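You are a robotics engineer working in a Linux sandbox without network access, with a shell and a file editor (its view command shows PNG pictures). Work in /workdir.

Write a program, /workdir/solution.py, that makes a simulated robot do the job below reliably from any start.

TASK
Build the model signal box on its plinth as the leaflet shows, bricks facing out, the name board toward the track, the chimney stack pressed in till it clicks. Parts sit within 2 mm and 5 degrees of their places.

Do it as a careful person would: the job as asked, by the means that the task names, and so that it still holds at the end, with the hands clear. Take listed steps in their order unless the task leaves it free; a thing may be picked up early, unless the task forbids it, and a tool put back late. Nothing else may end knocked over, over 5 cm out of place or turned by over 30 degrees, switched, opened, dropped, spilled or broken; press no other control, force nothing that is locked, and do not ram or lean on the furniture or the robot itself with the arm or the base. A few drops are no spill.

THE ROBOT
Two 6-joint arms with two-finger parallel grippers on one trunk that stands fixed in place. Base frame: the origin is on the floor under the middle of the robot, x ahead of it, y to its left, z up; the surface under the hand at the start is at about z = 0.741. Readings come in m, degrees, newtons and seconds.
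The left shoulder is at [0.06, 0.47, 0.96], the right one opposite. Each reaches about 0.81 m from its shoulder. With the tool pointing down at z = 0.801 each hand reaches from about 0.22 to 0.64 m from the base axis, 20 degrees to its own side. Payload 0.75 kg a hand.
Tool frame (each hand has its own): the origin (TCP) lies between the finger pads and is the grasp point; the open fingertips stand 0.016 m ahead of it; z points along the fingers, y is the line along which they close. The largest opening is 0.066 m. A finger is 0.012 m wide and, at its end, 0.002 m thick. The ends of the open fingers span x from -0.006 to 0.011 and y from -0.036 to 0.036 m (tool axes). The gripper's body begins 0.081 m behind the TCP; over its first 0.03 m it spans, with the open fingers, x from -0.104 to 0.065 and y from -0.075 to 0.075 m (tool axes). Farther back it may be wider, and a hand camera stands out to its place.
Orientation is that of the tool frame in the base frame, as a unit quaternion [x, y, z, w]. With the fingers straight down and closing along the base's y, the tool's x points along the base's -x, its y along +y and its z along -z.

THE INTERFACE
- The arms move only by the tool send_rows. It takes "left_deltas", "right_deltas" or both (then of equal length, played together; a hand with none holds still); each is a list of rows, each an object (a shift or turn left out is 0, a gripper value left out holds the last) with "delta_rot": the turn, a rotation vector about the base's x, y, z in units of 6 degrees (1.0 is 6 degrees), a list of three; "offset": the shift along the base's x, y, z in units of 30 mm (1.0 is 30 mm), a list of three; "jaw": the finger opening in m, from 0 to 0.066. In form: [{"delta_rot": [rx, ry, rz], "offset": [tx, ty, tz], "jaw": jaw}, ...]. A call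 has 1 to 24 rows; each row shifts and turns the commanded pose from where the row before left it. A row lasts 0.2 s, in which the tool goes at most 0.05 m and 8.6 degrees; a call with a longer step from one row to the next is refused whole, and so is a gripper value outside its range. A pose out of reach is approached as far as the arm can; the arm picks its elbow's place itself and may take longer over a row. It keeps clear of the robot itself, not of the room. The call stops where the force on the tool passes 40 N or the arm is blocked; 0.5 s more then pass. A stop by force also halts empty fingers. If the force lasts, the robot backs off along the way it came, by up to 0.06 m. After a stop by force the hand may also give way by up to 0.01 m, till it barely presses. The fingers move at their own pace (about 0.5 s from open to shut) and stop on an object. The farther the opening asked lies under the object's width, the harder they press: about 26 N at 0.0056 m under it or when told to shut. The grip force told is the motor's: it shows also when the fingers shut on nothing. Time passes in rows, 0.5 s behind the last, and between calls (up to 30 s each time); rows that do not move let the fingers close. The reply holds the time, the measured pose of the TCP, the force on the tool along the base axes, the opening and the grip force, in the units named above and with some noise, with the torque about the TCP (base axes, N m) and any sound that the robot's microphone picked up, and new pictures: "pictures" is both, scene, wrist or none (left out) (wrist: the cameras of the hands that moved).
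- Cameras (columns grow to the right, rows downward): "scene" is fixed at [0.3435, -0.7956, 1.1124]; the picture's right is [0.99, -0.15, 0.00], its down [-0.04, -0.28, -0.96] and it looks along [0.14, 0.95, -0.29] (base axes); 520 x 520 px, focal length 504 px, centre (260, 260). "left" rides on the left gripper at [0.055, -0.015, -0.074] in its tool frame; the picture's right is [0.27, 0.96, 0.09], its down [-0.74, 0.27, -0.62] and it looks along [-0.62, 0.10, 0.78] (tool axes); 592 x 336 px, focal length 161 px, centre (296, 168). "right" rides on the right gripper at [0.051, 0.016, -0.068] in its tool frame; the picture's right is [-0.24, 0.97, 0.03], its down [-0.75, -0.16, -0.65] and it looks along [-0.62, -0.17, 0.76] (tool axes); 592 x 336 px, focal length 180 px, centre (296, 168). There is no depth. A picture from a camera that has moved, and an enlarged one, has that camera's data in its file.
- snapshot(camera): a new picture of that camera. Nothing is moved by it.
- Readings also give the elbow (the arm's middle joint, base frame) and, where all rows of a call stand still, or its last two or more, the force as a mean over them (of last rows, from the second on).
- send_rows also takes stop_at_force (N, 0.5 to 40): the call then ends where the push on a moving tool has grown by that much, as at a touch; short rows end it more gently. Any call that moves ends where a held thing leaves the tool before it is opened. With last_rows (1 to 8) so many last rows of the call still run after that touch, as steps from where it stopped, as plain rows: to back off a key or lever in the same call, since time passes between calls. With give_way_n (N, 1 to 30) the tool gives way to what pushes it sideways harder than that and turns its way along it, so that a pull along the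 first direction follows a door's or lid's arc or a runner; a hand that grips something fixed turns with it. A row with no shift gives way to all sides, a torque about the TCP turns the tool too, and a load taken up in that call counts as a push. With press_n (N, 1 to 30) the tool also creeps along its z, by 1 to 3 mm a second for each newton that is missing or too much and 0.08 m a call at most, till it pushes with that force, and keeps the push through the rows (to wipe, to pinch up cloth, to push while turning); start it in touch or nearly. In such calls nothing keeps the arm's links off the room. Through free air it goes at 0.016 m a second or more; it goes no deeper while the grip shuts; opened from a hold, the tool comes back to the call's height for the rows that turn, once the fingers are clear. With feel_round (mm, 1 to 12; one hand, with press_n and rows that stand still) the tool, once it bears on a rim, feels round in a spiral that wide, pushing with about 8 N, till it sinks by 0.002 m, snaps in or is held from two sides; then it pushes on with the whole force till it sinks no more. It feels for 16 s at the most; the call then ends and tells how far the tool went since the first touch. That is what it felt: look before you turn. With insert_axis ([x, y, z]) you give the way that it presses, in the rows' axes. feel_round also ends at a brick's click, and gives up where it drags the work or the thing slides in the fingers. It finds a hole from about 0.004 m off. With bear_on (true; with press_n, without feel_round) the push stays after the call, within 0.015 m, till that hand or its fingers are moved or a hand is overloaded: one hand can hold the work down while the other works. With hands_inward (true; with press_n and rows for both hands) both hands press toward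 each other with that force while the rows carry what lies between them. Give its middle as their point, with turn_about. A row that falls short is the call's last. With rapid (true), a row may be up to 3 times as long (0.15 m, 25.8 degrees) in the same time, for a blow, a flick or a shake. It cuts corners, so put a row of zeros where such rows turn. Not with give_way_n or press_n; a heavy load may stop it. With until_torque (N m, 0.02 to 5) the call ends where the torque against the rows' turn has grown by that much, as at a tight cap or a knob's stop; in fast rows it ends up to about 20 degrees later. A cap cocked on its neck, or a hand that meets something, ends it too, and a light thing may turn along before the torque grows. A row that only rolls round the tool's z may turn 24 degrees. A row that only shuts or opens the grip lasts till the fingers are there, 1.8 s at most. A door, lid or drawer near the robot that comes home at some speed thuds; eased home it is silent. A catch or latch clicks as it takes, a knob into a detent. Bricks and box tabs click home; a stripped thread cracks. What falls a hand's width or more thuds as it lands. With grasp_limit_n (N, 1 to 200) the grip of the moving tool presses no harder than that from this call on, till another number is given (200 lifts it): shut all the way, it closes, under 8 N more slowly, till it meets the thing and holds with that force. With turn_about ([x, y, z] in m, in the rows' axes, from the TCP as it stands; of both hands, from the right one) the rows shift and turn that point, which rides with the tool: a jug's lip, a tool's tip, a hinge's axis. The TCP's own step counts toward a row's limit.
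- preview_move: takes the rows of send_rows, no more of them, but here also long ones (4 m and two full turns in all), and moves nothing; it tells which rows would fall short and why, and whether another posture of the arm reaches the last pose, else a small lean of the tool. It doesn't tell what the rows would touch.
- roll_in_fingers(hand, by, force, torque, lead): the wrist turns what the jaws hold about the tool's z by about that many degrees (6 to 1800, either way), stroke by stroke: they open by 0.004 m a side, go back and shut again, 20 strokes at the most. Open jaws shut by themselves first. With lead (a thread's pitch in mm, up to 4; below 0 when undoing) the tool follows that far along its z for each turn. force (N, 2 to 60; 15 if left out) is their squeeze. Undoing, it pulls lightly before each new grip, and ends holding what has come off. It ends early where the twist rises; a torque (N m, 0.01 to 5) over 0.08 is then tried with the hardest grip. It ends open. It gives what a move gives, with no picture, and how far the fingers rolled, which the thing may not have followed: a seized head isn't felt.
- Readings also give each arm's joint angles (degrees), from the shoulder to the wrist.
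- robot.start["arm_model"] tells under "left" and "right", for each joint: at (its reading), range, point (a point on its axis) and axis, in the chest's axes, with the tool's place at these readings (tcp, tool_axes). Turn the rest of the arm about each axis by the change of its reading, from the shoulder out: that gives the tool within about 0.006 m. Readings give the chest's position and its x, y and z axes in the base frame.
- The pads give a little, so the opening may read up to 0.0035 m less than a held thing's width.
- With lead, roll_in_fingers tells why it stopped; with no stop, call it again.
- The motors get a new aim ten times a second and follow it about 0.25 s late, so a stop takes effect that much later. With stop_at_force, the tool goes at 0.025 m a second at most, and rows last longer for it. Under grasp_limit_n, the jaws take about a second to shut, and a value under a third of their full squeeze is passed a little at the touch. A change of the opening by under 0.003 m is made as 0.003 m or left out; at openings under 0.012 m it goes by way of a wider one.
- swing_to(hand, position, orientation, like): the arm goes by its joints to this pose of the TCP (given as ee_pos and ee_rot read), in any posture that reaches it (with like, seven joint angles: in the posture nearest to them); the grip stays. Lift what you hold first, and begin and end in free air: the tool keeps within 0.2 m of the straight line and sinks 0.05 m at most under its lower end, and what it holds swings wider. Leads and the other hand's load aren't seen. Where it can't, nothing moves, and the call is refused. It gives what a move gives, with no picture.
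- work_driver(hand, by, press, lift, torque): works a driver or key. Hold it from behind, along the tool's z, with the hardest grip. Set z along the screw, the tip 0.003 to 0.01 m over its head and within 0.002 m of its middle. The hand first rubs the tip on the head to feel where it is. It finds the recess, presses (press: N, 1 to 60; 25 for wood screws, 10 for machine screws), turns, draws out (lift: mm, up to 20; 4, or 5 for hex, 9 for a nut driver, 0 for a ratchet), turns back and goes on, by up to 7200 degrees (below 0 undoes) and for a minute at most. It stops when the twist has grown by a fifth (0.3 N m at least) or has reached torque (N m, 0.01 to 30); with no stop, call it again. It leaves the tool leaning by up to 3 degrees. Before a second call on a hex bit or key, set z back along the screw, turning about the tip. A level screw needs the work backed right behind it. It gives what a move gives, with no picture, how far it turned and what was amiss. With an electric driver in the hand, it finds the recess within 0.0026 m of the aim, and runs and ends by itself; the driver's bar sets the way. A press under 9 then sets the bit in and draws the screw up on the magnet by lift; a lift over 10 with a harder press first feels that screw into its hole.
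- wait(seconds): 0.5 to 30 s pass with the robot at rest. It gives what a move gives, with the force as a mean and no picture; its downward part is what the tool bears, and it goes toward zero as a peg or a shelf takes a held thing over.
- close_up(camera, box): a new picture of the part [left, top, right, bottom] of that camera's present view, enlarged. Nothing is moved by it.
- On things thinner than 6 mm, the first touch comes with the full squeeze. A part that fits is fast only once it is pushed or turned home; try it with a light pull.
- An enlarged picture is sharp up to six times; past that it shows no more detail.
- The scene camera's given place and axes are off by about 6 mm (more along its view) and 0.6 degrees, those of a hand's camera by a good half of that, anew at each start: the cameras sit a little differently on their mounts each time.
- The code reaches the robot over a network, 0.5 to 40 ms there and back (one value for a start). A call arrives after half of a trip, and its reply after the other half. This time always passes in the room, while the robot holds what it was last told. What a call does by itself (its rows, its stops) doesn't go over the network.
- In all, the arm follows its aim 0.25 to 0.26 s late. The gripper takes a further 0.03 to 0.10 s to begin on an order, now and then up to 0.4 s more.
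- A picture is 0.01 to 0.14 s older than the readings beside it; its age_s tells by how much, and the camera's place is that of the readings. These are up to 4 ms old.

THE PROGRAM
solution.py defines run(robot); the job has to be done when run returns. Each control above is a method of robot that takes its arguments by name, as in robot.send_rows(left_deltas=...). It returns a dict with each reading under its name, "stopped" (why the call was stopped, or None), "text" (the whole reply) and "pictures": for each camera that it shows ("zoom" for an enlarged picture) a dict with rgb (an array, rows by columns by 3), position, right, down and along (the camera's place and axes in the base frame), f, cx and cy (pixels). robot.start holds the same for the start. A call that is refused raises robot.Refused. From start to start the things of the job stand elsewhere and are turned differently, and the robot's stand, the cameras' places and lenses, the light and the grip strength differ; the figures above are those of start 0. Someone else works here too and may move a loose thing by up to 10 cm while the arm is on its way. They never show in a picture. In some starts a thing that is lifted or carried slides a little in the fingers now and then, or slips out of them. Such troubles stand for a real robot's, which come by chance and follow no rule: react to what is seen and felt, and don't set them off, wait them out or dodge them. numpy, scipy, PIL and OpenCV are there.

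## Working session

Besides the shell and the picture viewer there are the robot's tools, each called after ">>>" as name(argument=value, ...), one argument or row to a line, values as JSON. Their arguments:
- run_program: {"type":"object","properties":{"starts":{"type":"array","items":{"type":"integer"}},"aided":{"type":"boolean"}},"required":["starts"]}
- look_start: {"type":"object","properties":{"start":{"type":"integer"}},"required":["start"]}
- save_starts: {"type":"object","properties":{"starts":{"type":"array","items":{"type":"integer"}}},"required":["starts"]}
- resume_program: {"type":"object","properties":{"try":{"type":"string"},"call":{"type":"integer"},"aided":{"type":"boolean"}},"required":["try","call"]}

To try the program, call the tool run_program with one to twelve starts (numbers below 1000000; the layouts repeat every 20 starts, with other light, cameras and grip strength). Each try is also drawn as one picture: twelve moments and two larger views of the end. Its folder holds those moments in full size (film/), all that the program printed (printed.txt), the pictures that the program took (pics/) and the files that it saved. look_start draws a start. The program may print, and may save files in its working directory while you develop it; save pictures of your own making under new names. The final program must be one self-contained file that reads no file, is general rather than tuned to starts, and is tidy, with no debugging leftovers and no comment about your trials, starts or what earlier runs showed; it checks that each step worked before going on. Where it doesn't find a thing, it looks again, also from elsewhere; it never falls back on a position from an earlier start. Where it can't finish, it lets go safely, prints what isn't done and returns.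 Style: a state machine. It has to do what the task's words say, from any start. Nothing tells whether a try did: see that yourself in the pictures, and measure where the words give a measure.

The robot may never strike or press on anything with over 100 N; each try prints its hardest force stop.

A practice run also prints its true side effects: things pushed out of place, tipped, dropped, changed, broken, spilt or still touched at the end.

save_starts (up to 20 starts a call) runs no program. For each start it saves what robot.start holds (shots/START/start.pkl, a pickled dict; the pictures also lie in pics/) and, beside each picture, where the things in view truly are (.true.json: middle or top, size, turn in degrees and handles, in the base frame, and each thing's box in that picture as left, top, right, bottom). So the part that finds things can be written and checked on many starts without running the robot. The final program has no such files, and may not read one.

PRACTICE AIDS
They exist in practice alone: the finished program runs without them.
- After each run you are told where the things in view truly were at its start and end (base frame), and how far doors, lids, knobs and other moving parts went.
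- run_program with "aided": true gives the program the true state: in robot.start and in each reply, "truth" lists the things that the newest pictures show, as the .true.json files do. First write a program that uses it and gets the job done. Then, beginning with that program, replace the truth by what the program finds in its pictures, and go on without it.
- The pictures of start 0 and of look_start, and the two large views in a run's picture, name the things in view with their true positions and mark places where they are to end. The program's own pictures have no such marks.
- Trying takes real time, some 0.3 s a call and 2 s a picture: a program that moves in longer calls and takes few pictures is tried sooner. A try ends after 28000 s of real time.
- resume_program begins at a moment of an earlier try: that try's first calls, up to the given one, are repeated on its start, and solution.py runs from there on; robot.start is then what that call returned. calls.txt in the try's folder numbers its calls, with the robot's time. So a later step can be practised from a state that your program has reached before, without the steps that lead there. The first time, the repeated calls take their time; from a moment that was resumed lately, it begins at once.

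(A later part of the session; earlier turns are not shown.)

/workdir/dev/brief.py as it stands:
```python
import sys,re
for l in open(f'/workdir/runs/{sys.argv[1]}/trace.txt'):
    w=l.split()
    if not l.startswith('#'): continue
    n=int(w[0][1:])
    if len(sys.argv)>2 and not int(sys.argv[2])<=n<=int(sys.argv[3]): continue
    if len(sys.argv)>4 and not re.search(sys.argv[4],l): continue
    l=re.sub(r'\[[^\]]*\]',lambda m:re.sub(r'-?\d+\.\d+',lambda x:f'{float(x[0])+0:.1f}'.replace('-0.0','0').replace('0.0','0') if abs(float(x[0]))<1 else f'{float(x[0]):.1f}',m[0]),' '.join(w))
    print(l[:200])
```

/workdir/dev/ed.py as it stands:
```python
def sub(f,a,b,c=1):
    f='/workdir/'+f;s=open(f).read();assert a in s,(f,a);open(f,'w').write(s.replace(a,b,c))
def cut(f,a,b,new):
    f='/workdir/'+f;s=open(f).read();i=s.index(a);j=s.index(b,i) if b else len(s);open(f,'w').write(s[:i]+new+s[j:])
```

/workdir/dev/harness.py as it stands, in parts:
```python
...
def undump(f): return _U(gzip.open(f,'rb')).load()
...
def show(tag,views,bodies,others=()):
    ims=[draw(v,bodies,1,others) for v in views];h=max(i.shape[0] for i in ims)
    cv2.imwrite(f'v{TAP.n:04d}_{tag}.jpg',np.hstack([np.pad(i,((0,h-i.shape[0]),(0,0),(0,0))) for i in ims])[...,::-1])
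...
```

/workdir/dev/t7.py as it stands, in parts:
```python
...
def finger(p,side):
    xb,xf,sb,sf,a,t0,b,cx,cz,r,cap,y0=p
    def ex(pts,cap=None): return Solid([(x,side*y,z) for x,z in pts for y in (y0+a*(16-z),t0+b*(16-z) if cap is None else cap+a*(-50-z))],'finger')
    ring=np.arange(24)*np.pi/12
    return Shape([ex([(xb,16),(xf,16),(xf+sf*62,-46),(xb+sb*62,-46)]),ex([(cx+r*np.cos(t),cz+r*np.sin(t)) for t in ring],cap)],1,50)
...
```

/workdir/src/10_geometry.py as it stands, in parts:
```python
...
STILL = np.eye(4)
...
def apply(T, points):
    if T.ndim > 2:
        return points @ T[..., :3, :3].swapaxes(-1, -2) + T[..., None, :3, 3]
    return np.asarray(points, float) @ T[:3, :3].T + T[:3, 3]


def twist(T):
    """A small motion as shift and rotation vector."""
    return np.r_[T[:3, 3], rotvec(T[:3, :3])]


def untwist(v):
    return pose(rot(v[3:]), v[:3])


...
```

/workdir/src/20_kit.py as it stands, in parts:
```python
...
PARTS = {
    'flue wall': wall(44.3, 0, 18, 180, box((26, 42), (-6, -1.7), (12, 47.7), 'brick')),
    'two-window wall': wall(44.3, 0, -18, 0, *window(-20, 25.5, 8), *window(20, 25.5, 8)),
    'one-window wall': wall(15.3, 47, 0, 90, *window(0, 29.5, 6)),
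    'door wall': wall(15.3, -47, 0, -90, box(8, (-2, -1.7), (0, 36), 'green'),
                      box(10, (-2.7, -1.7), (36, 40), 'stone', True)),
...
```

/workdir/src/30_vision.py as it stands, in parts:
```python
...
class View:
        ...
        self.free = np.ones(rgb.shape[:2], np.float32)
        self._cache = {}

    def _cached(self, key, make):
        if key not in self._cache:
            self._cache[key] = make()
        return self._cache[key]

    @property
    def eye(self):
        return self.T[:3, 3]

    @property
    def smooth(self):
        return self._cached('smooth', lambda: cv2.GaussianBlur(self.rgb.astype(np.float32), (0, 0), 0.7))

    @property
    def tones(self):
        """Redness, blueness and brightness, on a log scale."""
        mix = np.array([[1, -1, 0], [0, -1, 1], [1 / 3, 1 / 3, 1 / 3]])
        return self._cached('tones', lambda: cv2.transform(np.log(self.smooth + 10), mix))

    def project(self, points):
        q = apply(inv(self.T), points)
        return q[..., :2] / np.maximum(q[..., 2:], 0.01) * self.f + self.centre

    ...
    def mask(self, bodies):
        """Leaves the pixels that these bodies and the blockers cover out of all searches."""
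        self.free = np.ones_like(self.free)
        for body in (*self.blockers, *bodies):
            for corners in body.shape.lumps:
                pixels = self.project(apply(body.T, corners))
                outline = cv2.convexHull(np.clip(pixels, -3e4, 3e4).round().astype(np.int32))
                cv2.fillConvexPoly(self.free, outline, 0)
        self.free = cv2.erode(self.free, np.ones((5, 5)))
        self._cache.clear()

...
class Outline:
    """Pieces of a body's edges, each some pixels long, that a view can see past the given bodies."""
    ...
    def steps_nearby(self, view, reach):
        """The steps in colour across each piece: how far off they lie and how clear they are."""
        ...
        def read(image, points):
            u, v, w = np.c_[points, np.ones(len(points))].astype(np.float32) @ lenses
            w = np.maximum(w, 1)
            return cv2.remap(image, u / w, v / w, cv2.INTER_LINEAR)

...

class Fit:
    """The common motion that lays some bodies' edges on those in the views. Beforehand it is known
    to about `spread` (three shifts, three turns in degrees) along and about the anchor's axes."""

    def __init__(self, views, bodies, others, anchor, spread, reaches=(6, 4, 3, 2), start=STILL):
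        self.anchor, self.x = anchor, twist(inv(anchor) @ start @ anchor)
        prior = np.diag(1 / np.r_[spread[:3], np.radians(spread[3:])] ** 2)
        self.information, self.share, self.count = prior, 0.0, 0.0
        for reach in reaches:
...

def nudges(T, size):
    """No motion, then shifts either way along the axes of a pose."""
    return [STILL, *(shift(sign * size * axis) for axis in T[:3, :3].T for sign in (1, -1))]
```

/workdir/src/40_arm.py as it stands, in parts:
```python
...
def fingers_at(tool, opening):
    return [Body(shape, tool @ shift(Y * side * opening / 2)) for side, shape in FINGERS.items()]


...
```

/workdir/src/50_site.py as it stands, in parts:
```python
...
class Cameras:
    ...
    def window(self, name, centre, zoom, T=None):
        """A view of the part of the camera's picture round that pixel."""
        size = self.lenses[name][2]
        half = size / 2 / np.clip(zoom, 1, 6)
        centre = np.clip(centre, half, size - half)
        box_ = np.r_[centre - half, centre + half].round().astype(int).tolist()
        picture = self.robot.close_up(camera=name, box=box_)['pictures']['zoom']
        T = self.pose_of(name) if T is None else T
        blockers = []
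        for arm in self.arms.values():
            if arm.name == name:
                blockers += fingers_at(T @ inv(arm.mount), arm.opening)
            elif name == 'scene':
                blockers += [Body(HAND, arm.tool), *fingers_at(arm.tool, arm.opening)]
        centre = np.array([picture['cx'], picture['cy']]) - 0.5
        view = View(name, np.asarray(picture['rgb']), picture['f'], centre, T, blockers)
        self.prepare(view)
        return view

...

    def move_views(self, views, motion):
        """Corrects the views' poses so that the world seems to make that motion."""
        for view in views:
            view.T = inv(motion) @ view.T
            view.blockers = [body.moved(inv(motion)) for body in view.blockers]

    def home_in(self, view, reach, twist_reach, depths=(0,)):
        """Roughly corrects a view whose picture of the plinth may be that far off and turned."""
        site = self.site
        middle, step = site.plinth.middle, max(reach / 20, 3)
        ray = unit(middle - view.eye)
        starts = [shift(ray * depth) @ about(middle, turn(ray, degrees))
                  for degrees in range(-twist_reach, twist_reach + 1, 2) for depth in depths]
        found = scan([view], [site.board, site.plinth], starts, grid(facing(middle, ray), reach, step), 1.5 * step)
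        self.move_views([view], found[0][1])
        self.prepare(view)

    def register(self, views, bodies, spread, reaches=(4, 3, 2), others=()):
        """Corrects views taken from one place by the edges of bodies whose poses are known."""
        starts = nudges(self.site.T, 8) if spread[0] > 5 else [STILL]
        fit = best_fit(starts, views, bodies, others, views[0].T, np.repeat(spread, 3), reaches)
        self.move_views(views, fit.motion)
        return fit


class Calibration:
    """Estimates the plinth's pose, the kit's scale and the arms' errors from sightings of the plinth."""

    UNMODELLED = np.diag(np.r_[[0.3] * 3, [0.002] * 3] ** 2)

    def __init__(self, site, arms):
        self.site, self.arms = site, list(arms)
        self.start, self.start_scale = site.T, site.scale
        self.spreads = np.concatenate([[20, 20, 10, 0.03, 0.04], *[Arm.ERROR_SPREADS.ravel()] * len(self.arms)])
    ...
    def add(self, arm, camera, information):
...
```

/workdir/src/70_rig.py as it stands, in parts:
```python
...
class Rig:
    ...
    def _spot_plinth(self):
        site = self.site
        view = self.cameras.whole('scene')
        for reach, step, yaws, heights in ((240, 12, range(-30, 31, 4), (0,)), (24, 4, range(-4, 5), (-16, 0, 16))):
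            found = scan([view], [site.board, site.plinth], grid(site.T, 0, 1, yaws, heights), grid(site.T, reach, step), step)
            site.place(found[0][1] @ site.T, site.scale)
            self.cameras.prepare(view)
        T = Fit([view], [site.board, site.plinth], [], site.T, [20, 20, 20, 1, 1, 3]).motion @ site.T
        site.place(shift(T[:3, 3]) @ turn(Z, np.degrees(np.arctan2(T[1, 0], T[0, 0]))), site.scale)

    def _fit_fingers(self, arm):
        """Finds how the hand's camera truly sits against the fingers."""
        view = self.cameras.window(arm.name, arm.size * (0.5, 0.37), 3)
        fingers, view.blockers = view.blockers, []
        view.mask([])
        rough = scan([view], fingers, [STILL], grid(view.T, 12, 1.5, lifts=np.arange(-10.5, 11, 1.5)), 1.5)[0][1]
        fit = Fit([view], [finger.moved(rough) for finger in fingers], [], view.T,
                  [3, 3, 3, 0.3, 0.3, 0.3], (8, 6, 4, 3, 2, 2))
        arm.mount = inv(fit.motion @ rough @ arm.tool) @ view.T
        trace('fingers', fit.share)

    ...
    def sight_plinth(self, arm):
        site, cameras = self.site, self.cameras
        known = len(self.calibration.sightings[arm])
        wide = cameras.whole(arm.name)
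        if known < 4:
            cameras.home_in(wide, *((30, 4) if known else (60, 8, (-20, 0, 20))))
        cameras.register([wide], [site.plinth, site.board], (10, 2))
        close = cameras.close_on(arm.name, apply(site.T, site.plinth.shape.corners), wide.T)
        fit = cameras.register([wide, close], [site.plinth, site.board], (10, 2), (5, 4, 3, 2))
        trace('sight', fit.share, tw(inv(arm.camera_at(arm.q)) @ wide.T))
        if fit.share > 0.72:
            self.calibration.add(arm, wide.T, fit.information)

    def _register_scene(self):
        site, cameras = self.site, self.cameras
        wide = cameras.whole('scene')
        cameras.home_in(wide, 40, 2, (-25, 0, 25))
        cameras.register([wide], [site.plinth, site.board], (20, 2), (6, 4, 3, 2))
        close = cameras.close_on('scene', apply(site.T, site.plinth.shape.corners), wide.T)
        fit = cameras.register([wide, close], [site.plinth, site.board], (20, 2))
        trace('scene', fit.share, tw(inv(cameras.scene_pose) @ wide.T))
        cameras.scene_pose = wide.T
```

View /tmp/b.png

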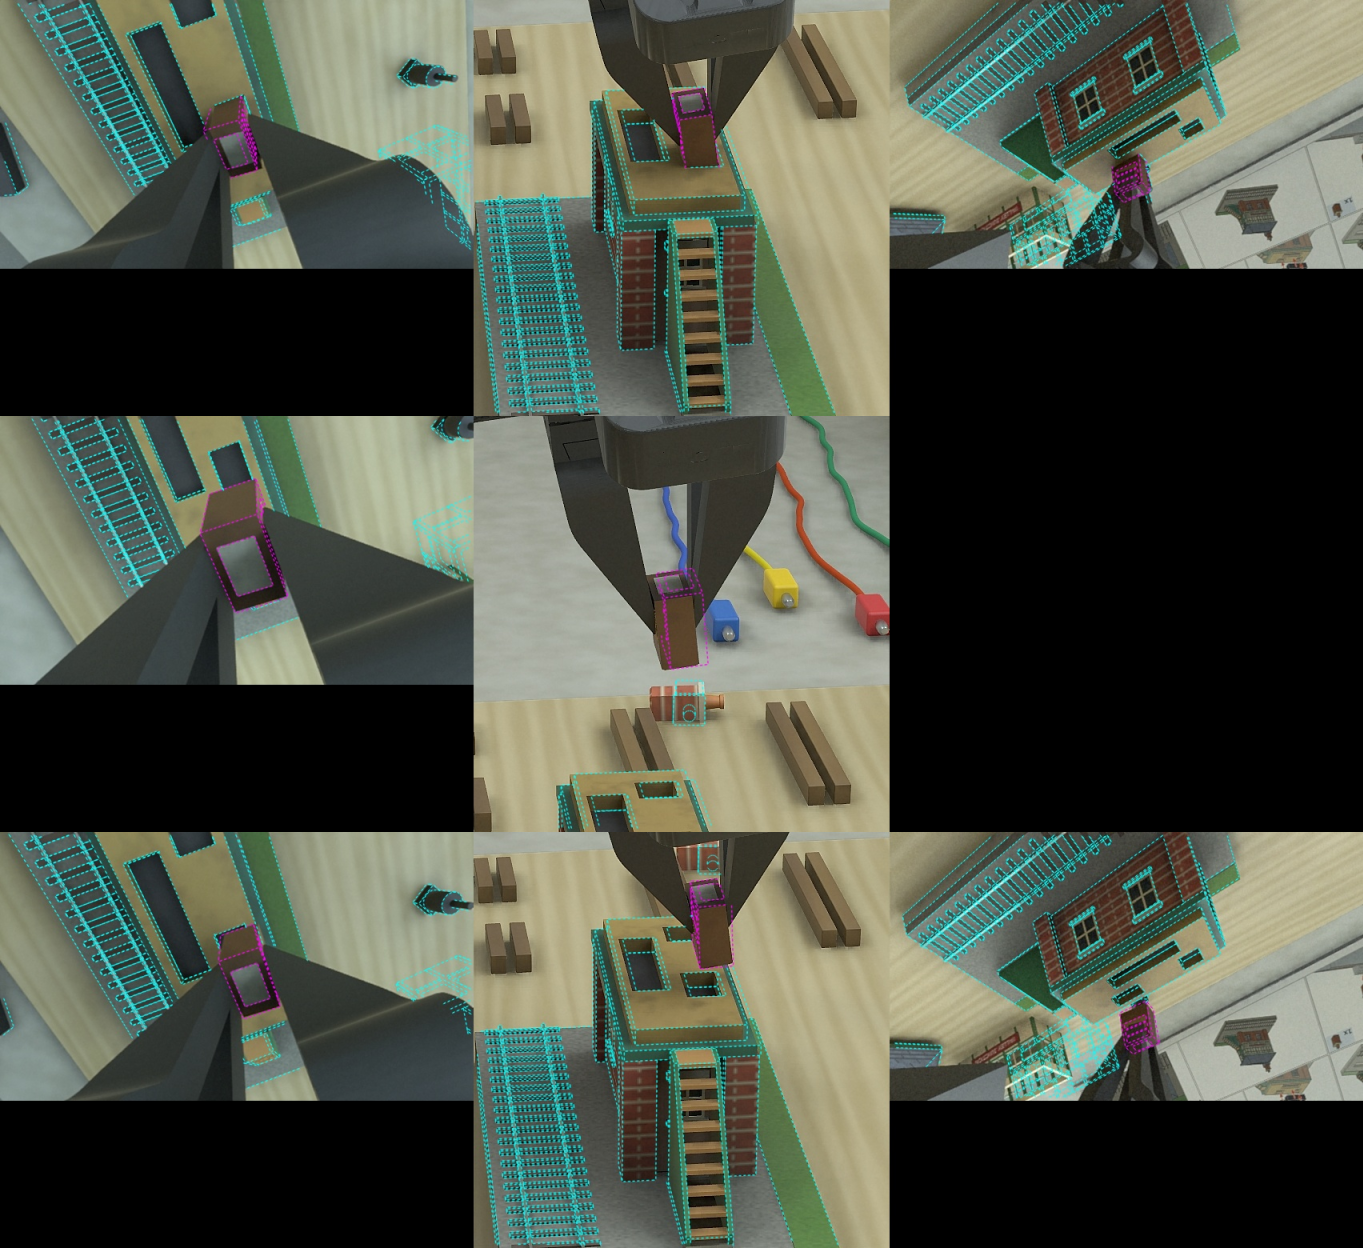

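View /tmp/a.png

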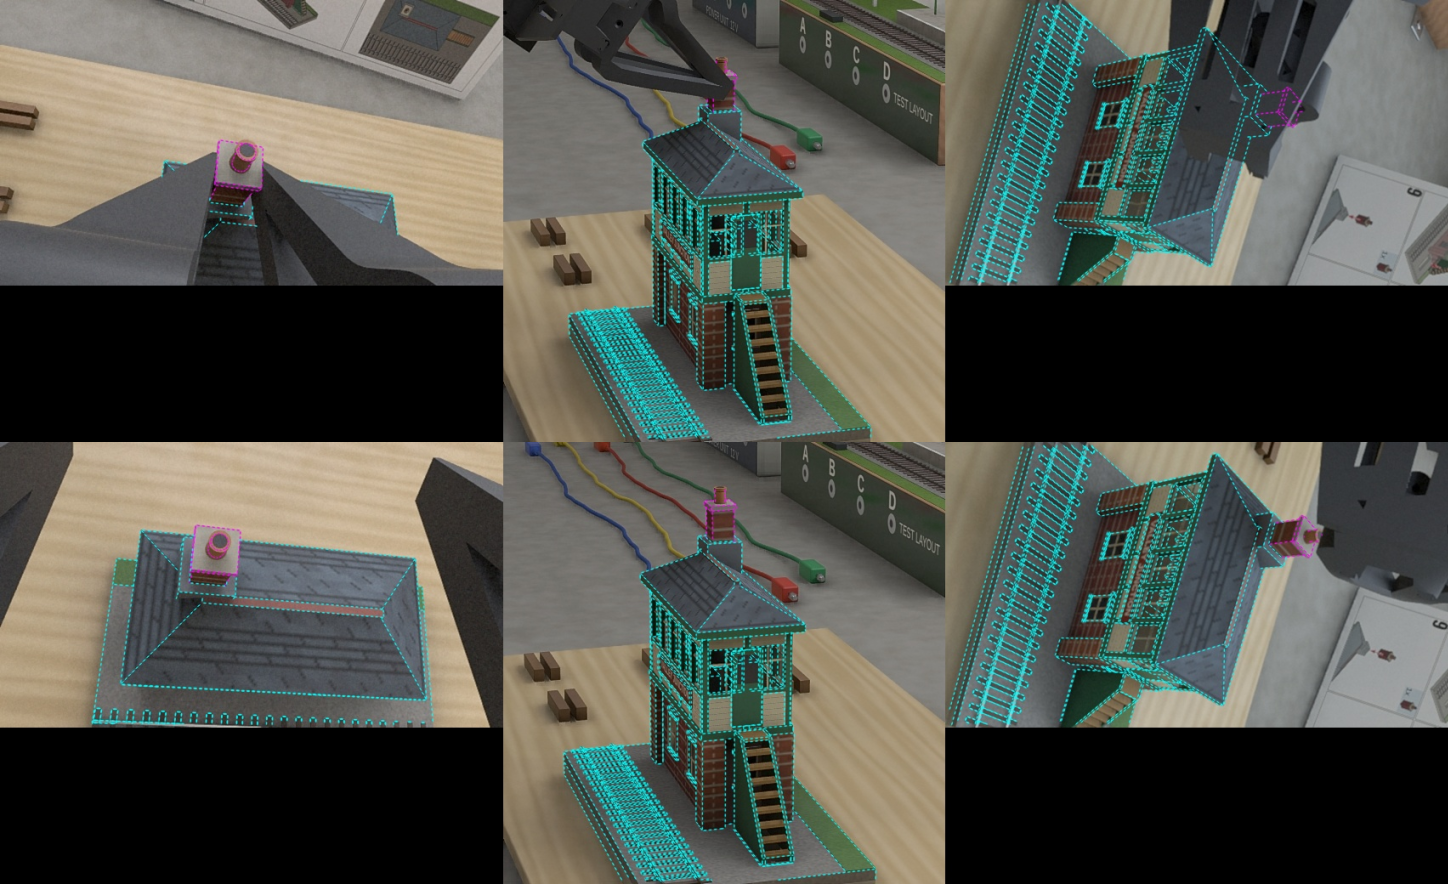

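```bash
cd /workdir && python dev/brief.py 017_start6 628 705 'slid|measure|SEEN|settle|watcher|search' | cut -c1-130; python dev/brief.py 017_start6 264 327 | cut -c1-130 | head -48
```

```text
#632 measure 0.78 115.26 [-0.3 -0.5 0 -0.2 0.3 0.3]
#634 watcher [-77.0 22.5 87.5 50.2 55.9 -50.9] [-85.5 -225.5 234.2]
#641 slid 0.85 [0.1 0.1 0] 0.92 [0.2 -0.4 0.2] 0.80 [-0.1 -0.1 0.1] 0.89 [-0.4 0.2 0.2]
#641 settle floor 0.95 [-0.4 0.8 -0.2 0 0 0.1]
#641 measure 0.78 124.19 [0.1 0.1 0 0.1 -0.5 -0.4]
#641 SEEN [17.2 8.1 4.5 -0.8] togo [1.7 2.1] depths [-9.8 -11.4 -11.3 -13.0] Fz 2.70
#651 slid 0.79 [0 -0.1 0] 0.89 [-1.4 0 0.8] 0.75 [0.1 0.1 -0.1] 0.79 [0.4 -0.1 -1.1]
#651 settle floor 0.77 [0.1 0.7 -0.3 0 -0.1 -0.2]
#651 measure 0.55 124.47 [0.6 0.6 -1.5 -2.0 -0.2 0.8]
#655 measure 0.54 112.74 [0.4 0.9 0.2 0.4 0.4 -0.6]
#659 measure 0.63 105.97 [0 -0.6 0.1 0.6 0.1 -0.6]
#662 watcher [-77.1 22.6 87.4 50.2 56.0 -50.9] [-85.0 -225.7 234.1]
#669 slid 0.81 [0.3 -0.1 0] 0.87 [-1.2 -0.1 0.9] 0.76 [0 -0.1 0.1] 0.84 [0.1 -0.2 -0.8]
#669 settle floor 0.79 [0.2 0.6 -0.3 0.1 0 -0.2]
#669 measure 0.54 142.22 [0.1 0.1 -0.5 3.7 -0.7 0]
#673 measure 0.56 109.54 [0.3 0.5 0.1 -0.1 0.1 0]
#676 watcher [-77.1 22.6 87.3 50.2 56.0 -50.9] [-84.6 -225.8 234.1]
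#683 slid 0.81 [0.1 0 0] 0.86 [-1.2 0.1 0.8] 0.76 [0 -0.2 0.2] 0.84 [0.2 -0.2 -0.8]
#683 settle floor 0.80 [0.2 0.5 -0.3 0.1 0 -0.1]
#683 measure 0.57 149.20 [-0.1 -0.6 -1.9 -1.3 -0.2 1.0]
#683 SEEN [15.7 8.2 5.8 -0.9] togo [2.4 2.3] depths [-8.0 -9.6 -10.0 -11.6] Fz 4.00
#694 slid 0.83 [0 0.1 -0.1] 0.91 [0.6 -0.2 -0.1] 0.76 [-0.1 -0.1 0.2] 0.87 [-0.3 0.1 0.5]
#694 settle floor 0.79 [0.3 0.6 -0.3 0.1 0 -0.1]
#694 measure 0.61 102.96 [-0.1 -0.3 1.3 2.9 -0.1 0.1]
#694 SEEN [3.3 5.6 5.4 0.2] togo [0.2 -0.7] depths [4.1 3.0 2.3 1.1] Fz -3.20
#698 slid 0.85 [0 0 0] 0.94 [0.7 -0.1 -0.5] 0.81 [-0.1 -0.4 0.3] 0.87 [-0.4 0.1 0.7]
#698 settle floor 0.96 [0.3 0.6 -0.2 0 0 0]
#698 measure 0.72 90.99 [-0.3 -0.5 0.4 -1.5 0.4 0.1]
#698 SEEN [0.4 1.9 0 -0.1] togo [-0.1 0] depths [5.7 5.3 5.7 5.3] Fz 0.80
#705 slid 0.87 [-0.2 -0.1 0.1] 0.94 [-0.2 0.2 0.1] 0.82 [0 -0.4 0.2] 0.89 [0 -0.1 -0.1]
#264 -- attempt 0 (1, -1) 0.00 2
#265 go [64.4 9.0 2.5 -0.6] togo [3.6 2.0] depths [-15.1 -15.6 -19.0 -19.5] err [-2.3 0.7 -2.5] Fz 3.30
#266 go [60.9 8.8 1.8 -0.4] togo [0.7 -0.2] depths [-12.2 -12.7 -15.0 -15.5] err [0.6 -1.6 1.1] Fz 4.90
#269 slid 0.85 [0.3 -0.1 -0.1] 0.94 [-0.2 0.1 0.2] 0.77 [0.1 -0.1 0.1] 0.91 [-0.3 -0.1 -0.2]
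#269 measure 0.74 290.47 [-2.0 -0.6 0.2 0.1 0.1 0.6]
#269 SEEN [59.5 8.9 1.2 -0.3] togo [2.0 0.2] depths [-11.2 -11.8 -13.1 -13.6] Fz 4.90
#270 go [56.5 8.6 1.8 -0.2] togo [1.4 0.7] depths [-7.8 -8.3 -10.5 -11.0] err [-0.1 -0.8 0.6] Fz -1.20
#271 go [54.5 9.0 2.1 -0.6] togo [2.3 2.0] depths [-5.5 -6.0 -8.8 -9.3] err [-1.0 0.8 1.1] Fz 2.80
#272 go [50.4 8.7 2.0 -0.5] togo [1.5 0.5] depths [-1.6 -2.1 -4.7 -5.2] err [-0.2 -0.8 -0.9] Fz 2.00
#273 go [48.6 9.0 1.9 -0.7] togo [0.7 1.3] depths [0.2 -0.3 -2.8 -3.3] err [0.7 0.1 0.9] Fz 3.20
#274 go [48.3 9.3 1.9 -0.6] togo [-1.4 -0.2] depths [0.4 -0.1 -2.4 -3.0] err [0.9 0.3 1.5] Fz -1.30
#277 slid 0.85 [-0.1 0.1 0] 0.96 [-0.1 0 -0.2] 0.76 [0 -0.2 0.1] 0.91 [-0.1 -0.1 0]
#277 measure 0.72 298.64 [0 0 0 0 0 0.1]
#277 SEEN [48.5 9.3 1.7 -0.7] togo [-1.5 -0.3] depths [0.1 -0.4 -2.6 -3.1] Fz -1.30
#278 go [72.7 8.9 2.1 -0.6] togo [1.7 -0.1] depths [-23.7 -24.2 -27.0 -27.5] err [-0.4 -1.4 -2.2] Fz -7.50
#278 -- attempt 1 (1, -1) 0.00 2
#279 go [65.1 8.7 2.3 -0.6] togo [1.2 0.5] depths [-16.0 -16.5 -19.5 -20.0] err [0.1 -0.8 -1.8] Fz 2.90
#280 go [60.6 9.2 1.6 -0.7] togo [0.2 0.9] depths [-12.0 -12.5 -14.5 -15.1] err [1.1 -0.2 0.7] Fz -1.60
#283 slid 0.85 [0 0 0] 0.95 [0 -0.1 0.1] 0.77 [0 -0.1 0.1] 0.90 [0 0.1 -0.1]
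#283 measure 0.75 288.32 [-0.1 0 0 0 0 0.2]
#283 SEEN [60.4 9.3 1.5 -0.7] togo [0.3 0.9] depths [-11.9 -12.5 -14.2 -14.8] Fz -1.60
#284 go [55.9 8.9 2.2 -0.3] togo [1.9 1.6] depths [-6.9 -7.4 -10.3 -10.8] err [-0.6 0.1 0.1] Fz 2.50
#285 go [52.4 9.2 2.0 -0.2] togo [1.9 1.9] depths [-3.6 -4.1 -6.6 -7.1] err [-0.6 0.3 -1.0] Fz 3.10
#286 go [52.5 9.2 1.9 -0.8] togo [1.4 0.8] depths [-3.7 -4.2 -6.6 -7.2] err [-0.1 -0.3 1.1] Fz 0.20
#287 go [49.5 9.0 2.0 -0.4] togo [0.9 1.6] depths [-0.6 -1.1 -3.6 -4.2] err [0.4 0.2 1.8] Fz 0.40
#288 go [48.4 8.8 2.1 0] togo [0.9 1.5] depths [0.5 0 -2.7 -3.2] err [-1.3 1.5 1.3] Fz 2.20
#289 go [50.2 9.0 1.9 -0.4] togo [-2.6 -0.7] depths [-1.4 -1.9 -4.3 -4.8] err [1.4 0.4 3.6] Fz -1.50
#292 slid 0.85 [0 0 0] 0.95 [0 -0.1 -0.1] 0.77 [0 -0.2 0.1] 0.91 [0 0 0.1]
#292 measure 0.73 300.60 [0.1 0 0 0.3 0 -0.1]
#292 SEEN [50.4 9.2 2.0 -0.4] togo [-2.5 -0.4] depths [-1.6 -2.1 -4.6 -5.1] Fz -1.50
#293 go [74.3 9.2 2.0 -0.7] togo [0.5 0.4] depths [-25.5 -26.0 -28.5 -29.0] err [0.8 -0.8 -0.5] Fz -7.00
#293 -- attempt 2 (-1, -1) 0.00 2
#294 go [67.6 9.1 -2.1 0.5] togo [2.3 1.1] depths [-18.6 -19.2 -21.9 -22.5] err [1.0 -0.2 0.8] Fz -1.90
#295 go [62.0 9.1 -2.1 0.3] togo [2.2 0.9] depths [-13.1 -13.6 -16.2 -16.8] err [1.0 -0.5 2.1] Fz 5.10
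#298 slid 0.85 [0 0 0] 0.96 [0.1 0 0.3] 0.77 [0 -0.1 0.1] 0.91 [0 0 0]
#298 measure 0.74 282.94 [0 0 -0.1 -0.2 -0.1 0.1]
#298 SEEN [61.7 8.9 -2.2 0.3] togo [2.4 0.8] depths [-12.7 -13.2 -16.1 -16.6] Fz 5.10
#299 go [54.0 8.7 -1.4 0.7] togo [-0.8 1.0] depths [-5.5 -6.0 -7.8 -8.3] err [-2.0 -0.1 -1.9] Fz 1.20
#300 go [53.4 9.1 -1.9 0.5] togo [1.5 1.4] depths [-4.5 -5.1 -7.5 -8.1] err [0.2 0.1 0] Fz -3.60
#301 go [49.9 8.8 -1.8 0.3] togo [1.0 0.1] depths [-1.2 -1.7 -3.9 -4.4] err [-0.3 -1.3 -1.5] Fz 3.00
#302 go [47.7 8.7 -2.0 0.5] togo [1.3 0.3] depths [1.2 0.7 -2.0 -2.5] err [0 -1.1 0.1] Fz 2.00
#303 go [46.4 9.2 -2.3 0.6] togo [-0.1 0.2] depths [2.7 2.2 -0.8 -1.3] err [0.3 0.7 0.5] Fz -3.30
#304 go [45.8 9.2 -2.0 0.4] togo [-0.2 -0.2] depths [3.1 2.6 0 -0.5] err [0.5 0.5 1.4] Fz -0.20
#305 go [42.8 9.2 -2.2 0.5] togo [-0.5 0] depths [6.2 5.7 2.8 2.3] err [0.3 1.0 -1.1] Fz -3.20
#308 slid 0.84 [-0.1 -0.1 0] 0.95 [-0.2 0.2 -0.1] 0.75 [0 -0.2 0.1] 0.91 [0 0 0.1]
#308 measure 0.72 285.02 [0 -0.1 0.1 0.1 -0.2 0]
#308 SEEN [42.9 9.4 -2.2 0.4] togo [-0.1 0.4] depths [6.1 5.6 2.7 2.2] Fz -3.20
#310 go [38.3 0.2 -0.3 0.2] togo [0.6 -0.2] depths [9.0 9.0 8.5 8.5] err [0.6 0 0.4] Fz 0.10
```

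```bash
cd /workdir/dev && cat > /tmp/e.py <<'E'
from ed import *
cut('src/30_vision.py','class Fit:','def nudges','''class Freedom:
    """A small motion that some bodies and views may have made together. It is known to about
    `spread`: three shifts along the anchor's axes and three turns about them, in degrees."""

    def __init__(self, members, anchor, spread):
        self.members, self.anchor = members, anchor
        self.spread = np.r_[spread[:3], np.radians(spread[3:])]


def unsteady(views, factor=1):
    """The freedoms that stand for how well the cameras' poses are known."""
    return [Freedom([view], view.T, factor * np.repeat((0.3, 0.03) if view.camera == 'scene' else (0.6, 0.15), 3))
            for view in views]


class Fit:
    """The motions that lay some bodies' edges on those in the views. The first freedom is the main
    one and begins with `start`."""

    def __init__(self, views, bodies, others, freedoms, reaches=(8, 6, 4, 3, 2), start=STILL):
        self.freedoms, self.x = freedoms, np.zeros((len(freedoms), 6))
        self.x[0] = twist(inv(freedoms[0].anchor) @ start @ freedoms[0].anchor)
        prior = np.diag(1 / np.concatenate([freedom.spread for freedom in freedoms]) ** 2)
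        self.information, self.tallies = prior, {}
        for reach in reaches:
            moved = {thing: thing.moved(self.motion_of(thing)) for thing in (*views, *bodies)}
            rows = {(view, body): row for view in views for body in bodies
                    if (row := self._rows(view, body, moved, [*map(moved.get, bodies), *others], reach))}
            if not rows:
                break
            slopes, offsets, clarity, weights = (np.concatenate(c) for c in zip(*rows.values()))
            change, each = np.zeros(self.x.size), np.arange(len(slopes))
            for width in np.geomspace(reach / 2, max(reach / 5, 0.6), 6):
                votes = clarity / (1 + ((offsets - (slopes @ change)[:, None]) / width) ** 2 / 2) ** 2
                best = votes.argmax(1)
                trust = votes[each, best] * weights / width ** 2
                self.information = slopes.T * trust @ slopes + prior
                pull = slopes.T @ (trust * offsets[each, best]) - prior @ self.x.ravel()
                change = np.linalg.solve(self.information, pull)
            self.x = np.array([twist(untwist(step) @ untwist(x)) for step, x in zip(change.reshape(-1, 6), self.x)])
            firsts = np.cumsum([0, *(len(row[0]) for row in rows.values())])[:-1]
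            self.tallies = dict(zip(rows, np.add.reduceat(np.c_[weights * (votes[each, best] > 0.1), weights], firsts)))

    def _rows(self, view, body, moved, hiding, reach):
        camera = moved[view]
        outline = Outline(camera, moved[body], (*camera.blockers, *hiding), 12)
        if not len(outline.points):
            return None
        q = apply(inv(camera.T), outline.points)
        pull = np.c_[outline.across, -np.sum(outline.across * q[:, :2], 1) / q[:, 2]] * (camera.f / q[:, 2:])
        slopes = np.zeros((len(q), len(self.freedoms), 6))
        for k, freedom in enumerate(self.freedoms):
            if sign := (body in freedom.members) - (view in freedom.members):
                local = sign * pull @ camera.T[:3, :3].T @ freedom.anchor[:3, :3]
                slopes[:, k] = np.c_[local, np.cross(apply(inv(freedom.anchor), outline.points), local)]
        return slopes.reshape(len(q), -1), *outline.steps_nearby(view, reach), outline.weights

    def _motions(self):
        return [freedom.anchor @ untwist(x) @ inv(freedom.anchor) for freedom, x in zip(self.freedoms, self.x)]

    @property
    def motion(self):
        return self._motions()[0]

    def motion_of(self, thing):
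        motions = [motion for motion, freedom in zip(self._motions(), self.freedoms) if thing in freedom.members]
        return functools.reduce(np.matmul, motions, STILL)

    def share_of(self, *things):
        """The share of the edges, of these bodies and in these views, that were found."""
        found, sought = sum((tally for pair, tally in self.tallies.items() if set(things) <= set(pair)), np.array([0, 1]))
        return found / sought

    @property
    def share(self):
        return self.share_of()


def best_fit(starts, *terms):
    """The best of the fits that begin with these motions; a very good one ends the search."""
    best = None
    for start in starts:
        fit = Fit(*terms, start=start)
        if not best or fit.share > best.share + 0.01:
            best = fit
        if best.share > 0.85:
            break
    return best


''')
sub('src/30_vision.py','''    def project(self, points):''','''    def move(self, motion):
        self.T, self.blockers = motion @ self.T, [body.moved(motion) for body in self.blockers]
        return self

    def moved(self, motion):
        return copy.copy(self).move(motion)

    def project(self, points):''')
# cameras
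sub('src/50_site.py',"            elif name == 'scene':\n","            else:\n")
cut('src/50_site.py','    def move_views','    def home_in','')
sub('src/50_site.py','self.move_views([view], found[0][1])','view.move(inv(found[0][1]))')
cut('src/50_site.py','    def register','class Calibration','''    def register(self, views, spread, reaches=(4, 3, 2)):
        """Corrects views taken from one place by the edges of the plinth and the board."""
        bodies = [self.site.plinth, self.site.board]
        fit = best_fit(nudges(self.site.T, 8), views, bodies, [], [Freedom(bodies, views[0].T, np.repeat(spread, 3))],
                       reaches)
        for view in views:
            view.move(inv(fit.motion))
        return fit


''')
sub('src/50_site.py','''    @property
    def landmarks(self):
        """The pieces of the building that show best."""
        return [self.plinth, *(self.parts[name] for name in ('floor', 'cabin', 'roof') if name in self.built)]
''','''    @property
    def storeys(self):
        """The seated parts that have seats for others."""
        return [name for name in self.built if any(part.parent == name for part in PARTS.values())]

    def stack(self, name):
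        """A seated part and all that it carries."""
        return [self.parts[name], *(body for child in self.built if PARTS[child].parent == name
                                    for body in self.stack(child))]
''')
sub('src/30_vision.py','''            for corners in body.shape.lumps:
                pixels = self.project(apply(body.T, corners))
                outline = cv2.convexHull(np.clip(pixels, -3e4, 3e4).round().astype(np.int32))
                cv2.fillConvexPoly(self.free, outline, 0)
''','''            for corners in body.shape.lumps:
                points = apply(body.T, corners)
                if ((points - self.eye) @ self.T[:3, 2]).min() > 0:
                    outline = np.clip(self.project(points), -3e4, 3e4).round().astype(np.int32)
                    cv2.fillConvexPoly(self.free, cv2.convexHull(outline), 0)
''')
r='src/70_rig.py'
sub(r,'''        T = Fit([view], [site.board, site.plinth], [], site.T, [20, 20, 20, 1, 1, 3]).motion @ site.T
''','''        bodies = [site.board, site.plinth]
        T = Fit([view], bodies, [], [Freedom(bodies, site.T, (20, 20, 20, 1, 1, 3))], (6, 4, 3, 2)).motion @ site.T
''')
sub(r,'''        fit = Fit([view], [finger.moved(rough) for finger in fingers], [], view.T,
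                  [3, 3, 3, 0.3, 0.3, 0.3], (8, 6, 4, 3, 2, 2))
''','''        fingers = [finger.moved(rough) for finger in fingers]
        fit = Fit([view], fingers, [], [Freedom(fingers, view.T, np.repeat((3, 0.3), 3))], (8, 6, 4, 3, 2, 2))
        show('fingers', [view], [finger.moved(fit.motion) for finger in fingers])
''')
sub(r,'cameras.register([wide], [site.plinth, site.board], (10, 2))','cameras.register([wide], (10, 2))')
sub(r,'cameras.register([wide, close], [site.plinth, site.board], (10, 2),','cameras.register([wide, close], (10, 2),')
sub(r,'cameras.register([wide], [site.plinth, site.board], (20, 2),','cameras.register([wide], (20, 2),')
sub(r,'cameras.register([wide, close], [site.plinth, site.board], (20, 2))','cameras.register([wide, close], (20, 2))')
E
python /tmp/e.py; python - <<'E'
exec(open('/workdir/dev/lib.py').read())
job,_=undump(sorted(glob.glob('/workdir/runs/017_start13/k*INSERT.pkl'))[0])
for a in job.rig.arms.values():
  for o in (0,66):
    print([[round(float(apply(inv(a.mount)@b.T,c)[:,2].min()),1) for c in b.shape.lumps] for b in fingers_at(STILL,o)])
E
cat t17.py
```

```text
[[45.5, 30.2, 24.1, 14.5], [40.7, 25.2, 19.0, 8.7]]
[[50.7, 35.5, 29.3, 19.7], [35.4, 19.9, 13.8, 3.5]]
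[[45.7, 31.2, 25.1, 15.4], [52.3, 38.2, 32.0, 23.3]]
[[38.4, 24.0, 17.8, 8.2], [59.5, 45.4, 39.2, 30.6]]
from lib import *
import lib
for d in('016_start19','016_start13'):
  for f in sorted(glob.glob(f'/workdir/runs/{d}/k*INSERT*'))[:4]:
    job,_=undump(f);rig=job.rig;rig.watcher=None
    for a in rig.arms.values(): a.bias=STILL;a.follow=lambda tools,*k,a=a,**kw:setattr(a,'q',a.posture(tools[-1]))
    l=rig.load;w=job.planner().ways(l.arm,inv(l.grip),l.width);t=time.time();Insertion(job.hands,w[0]).hover();print(job.name,time.time()-t,rig.watcher.clearance(l.arm,[rig.watcher.q]))Traceback (most recent call last):
  File "/tmp/e.py", line 1, in <module>
    from ed import *
ModuleNotFoundError: No module named 'ed'
```

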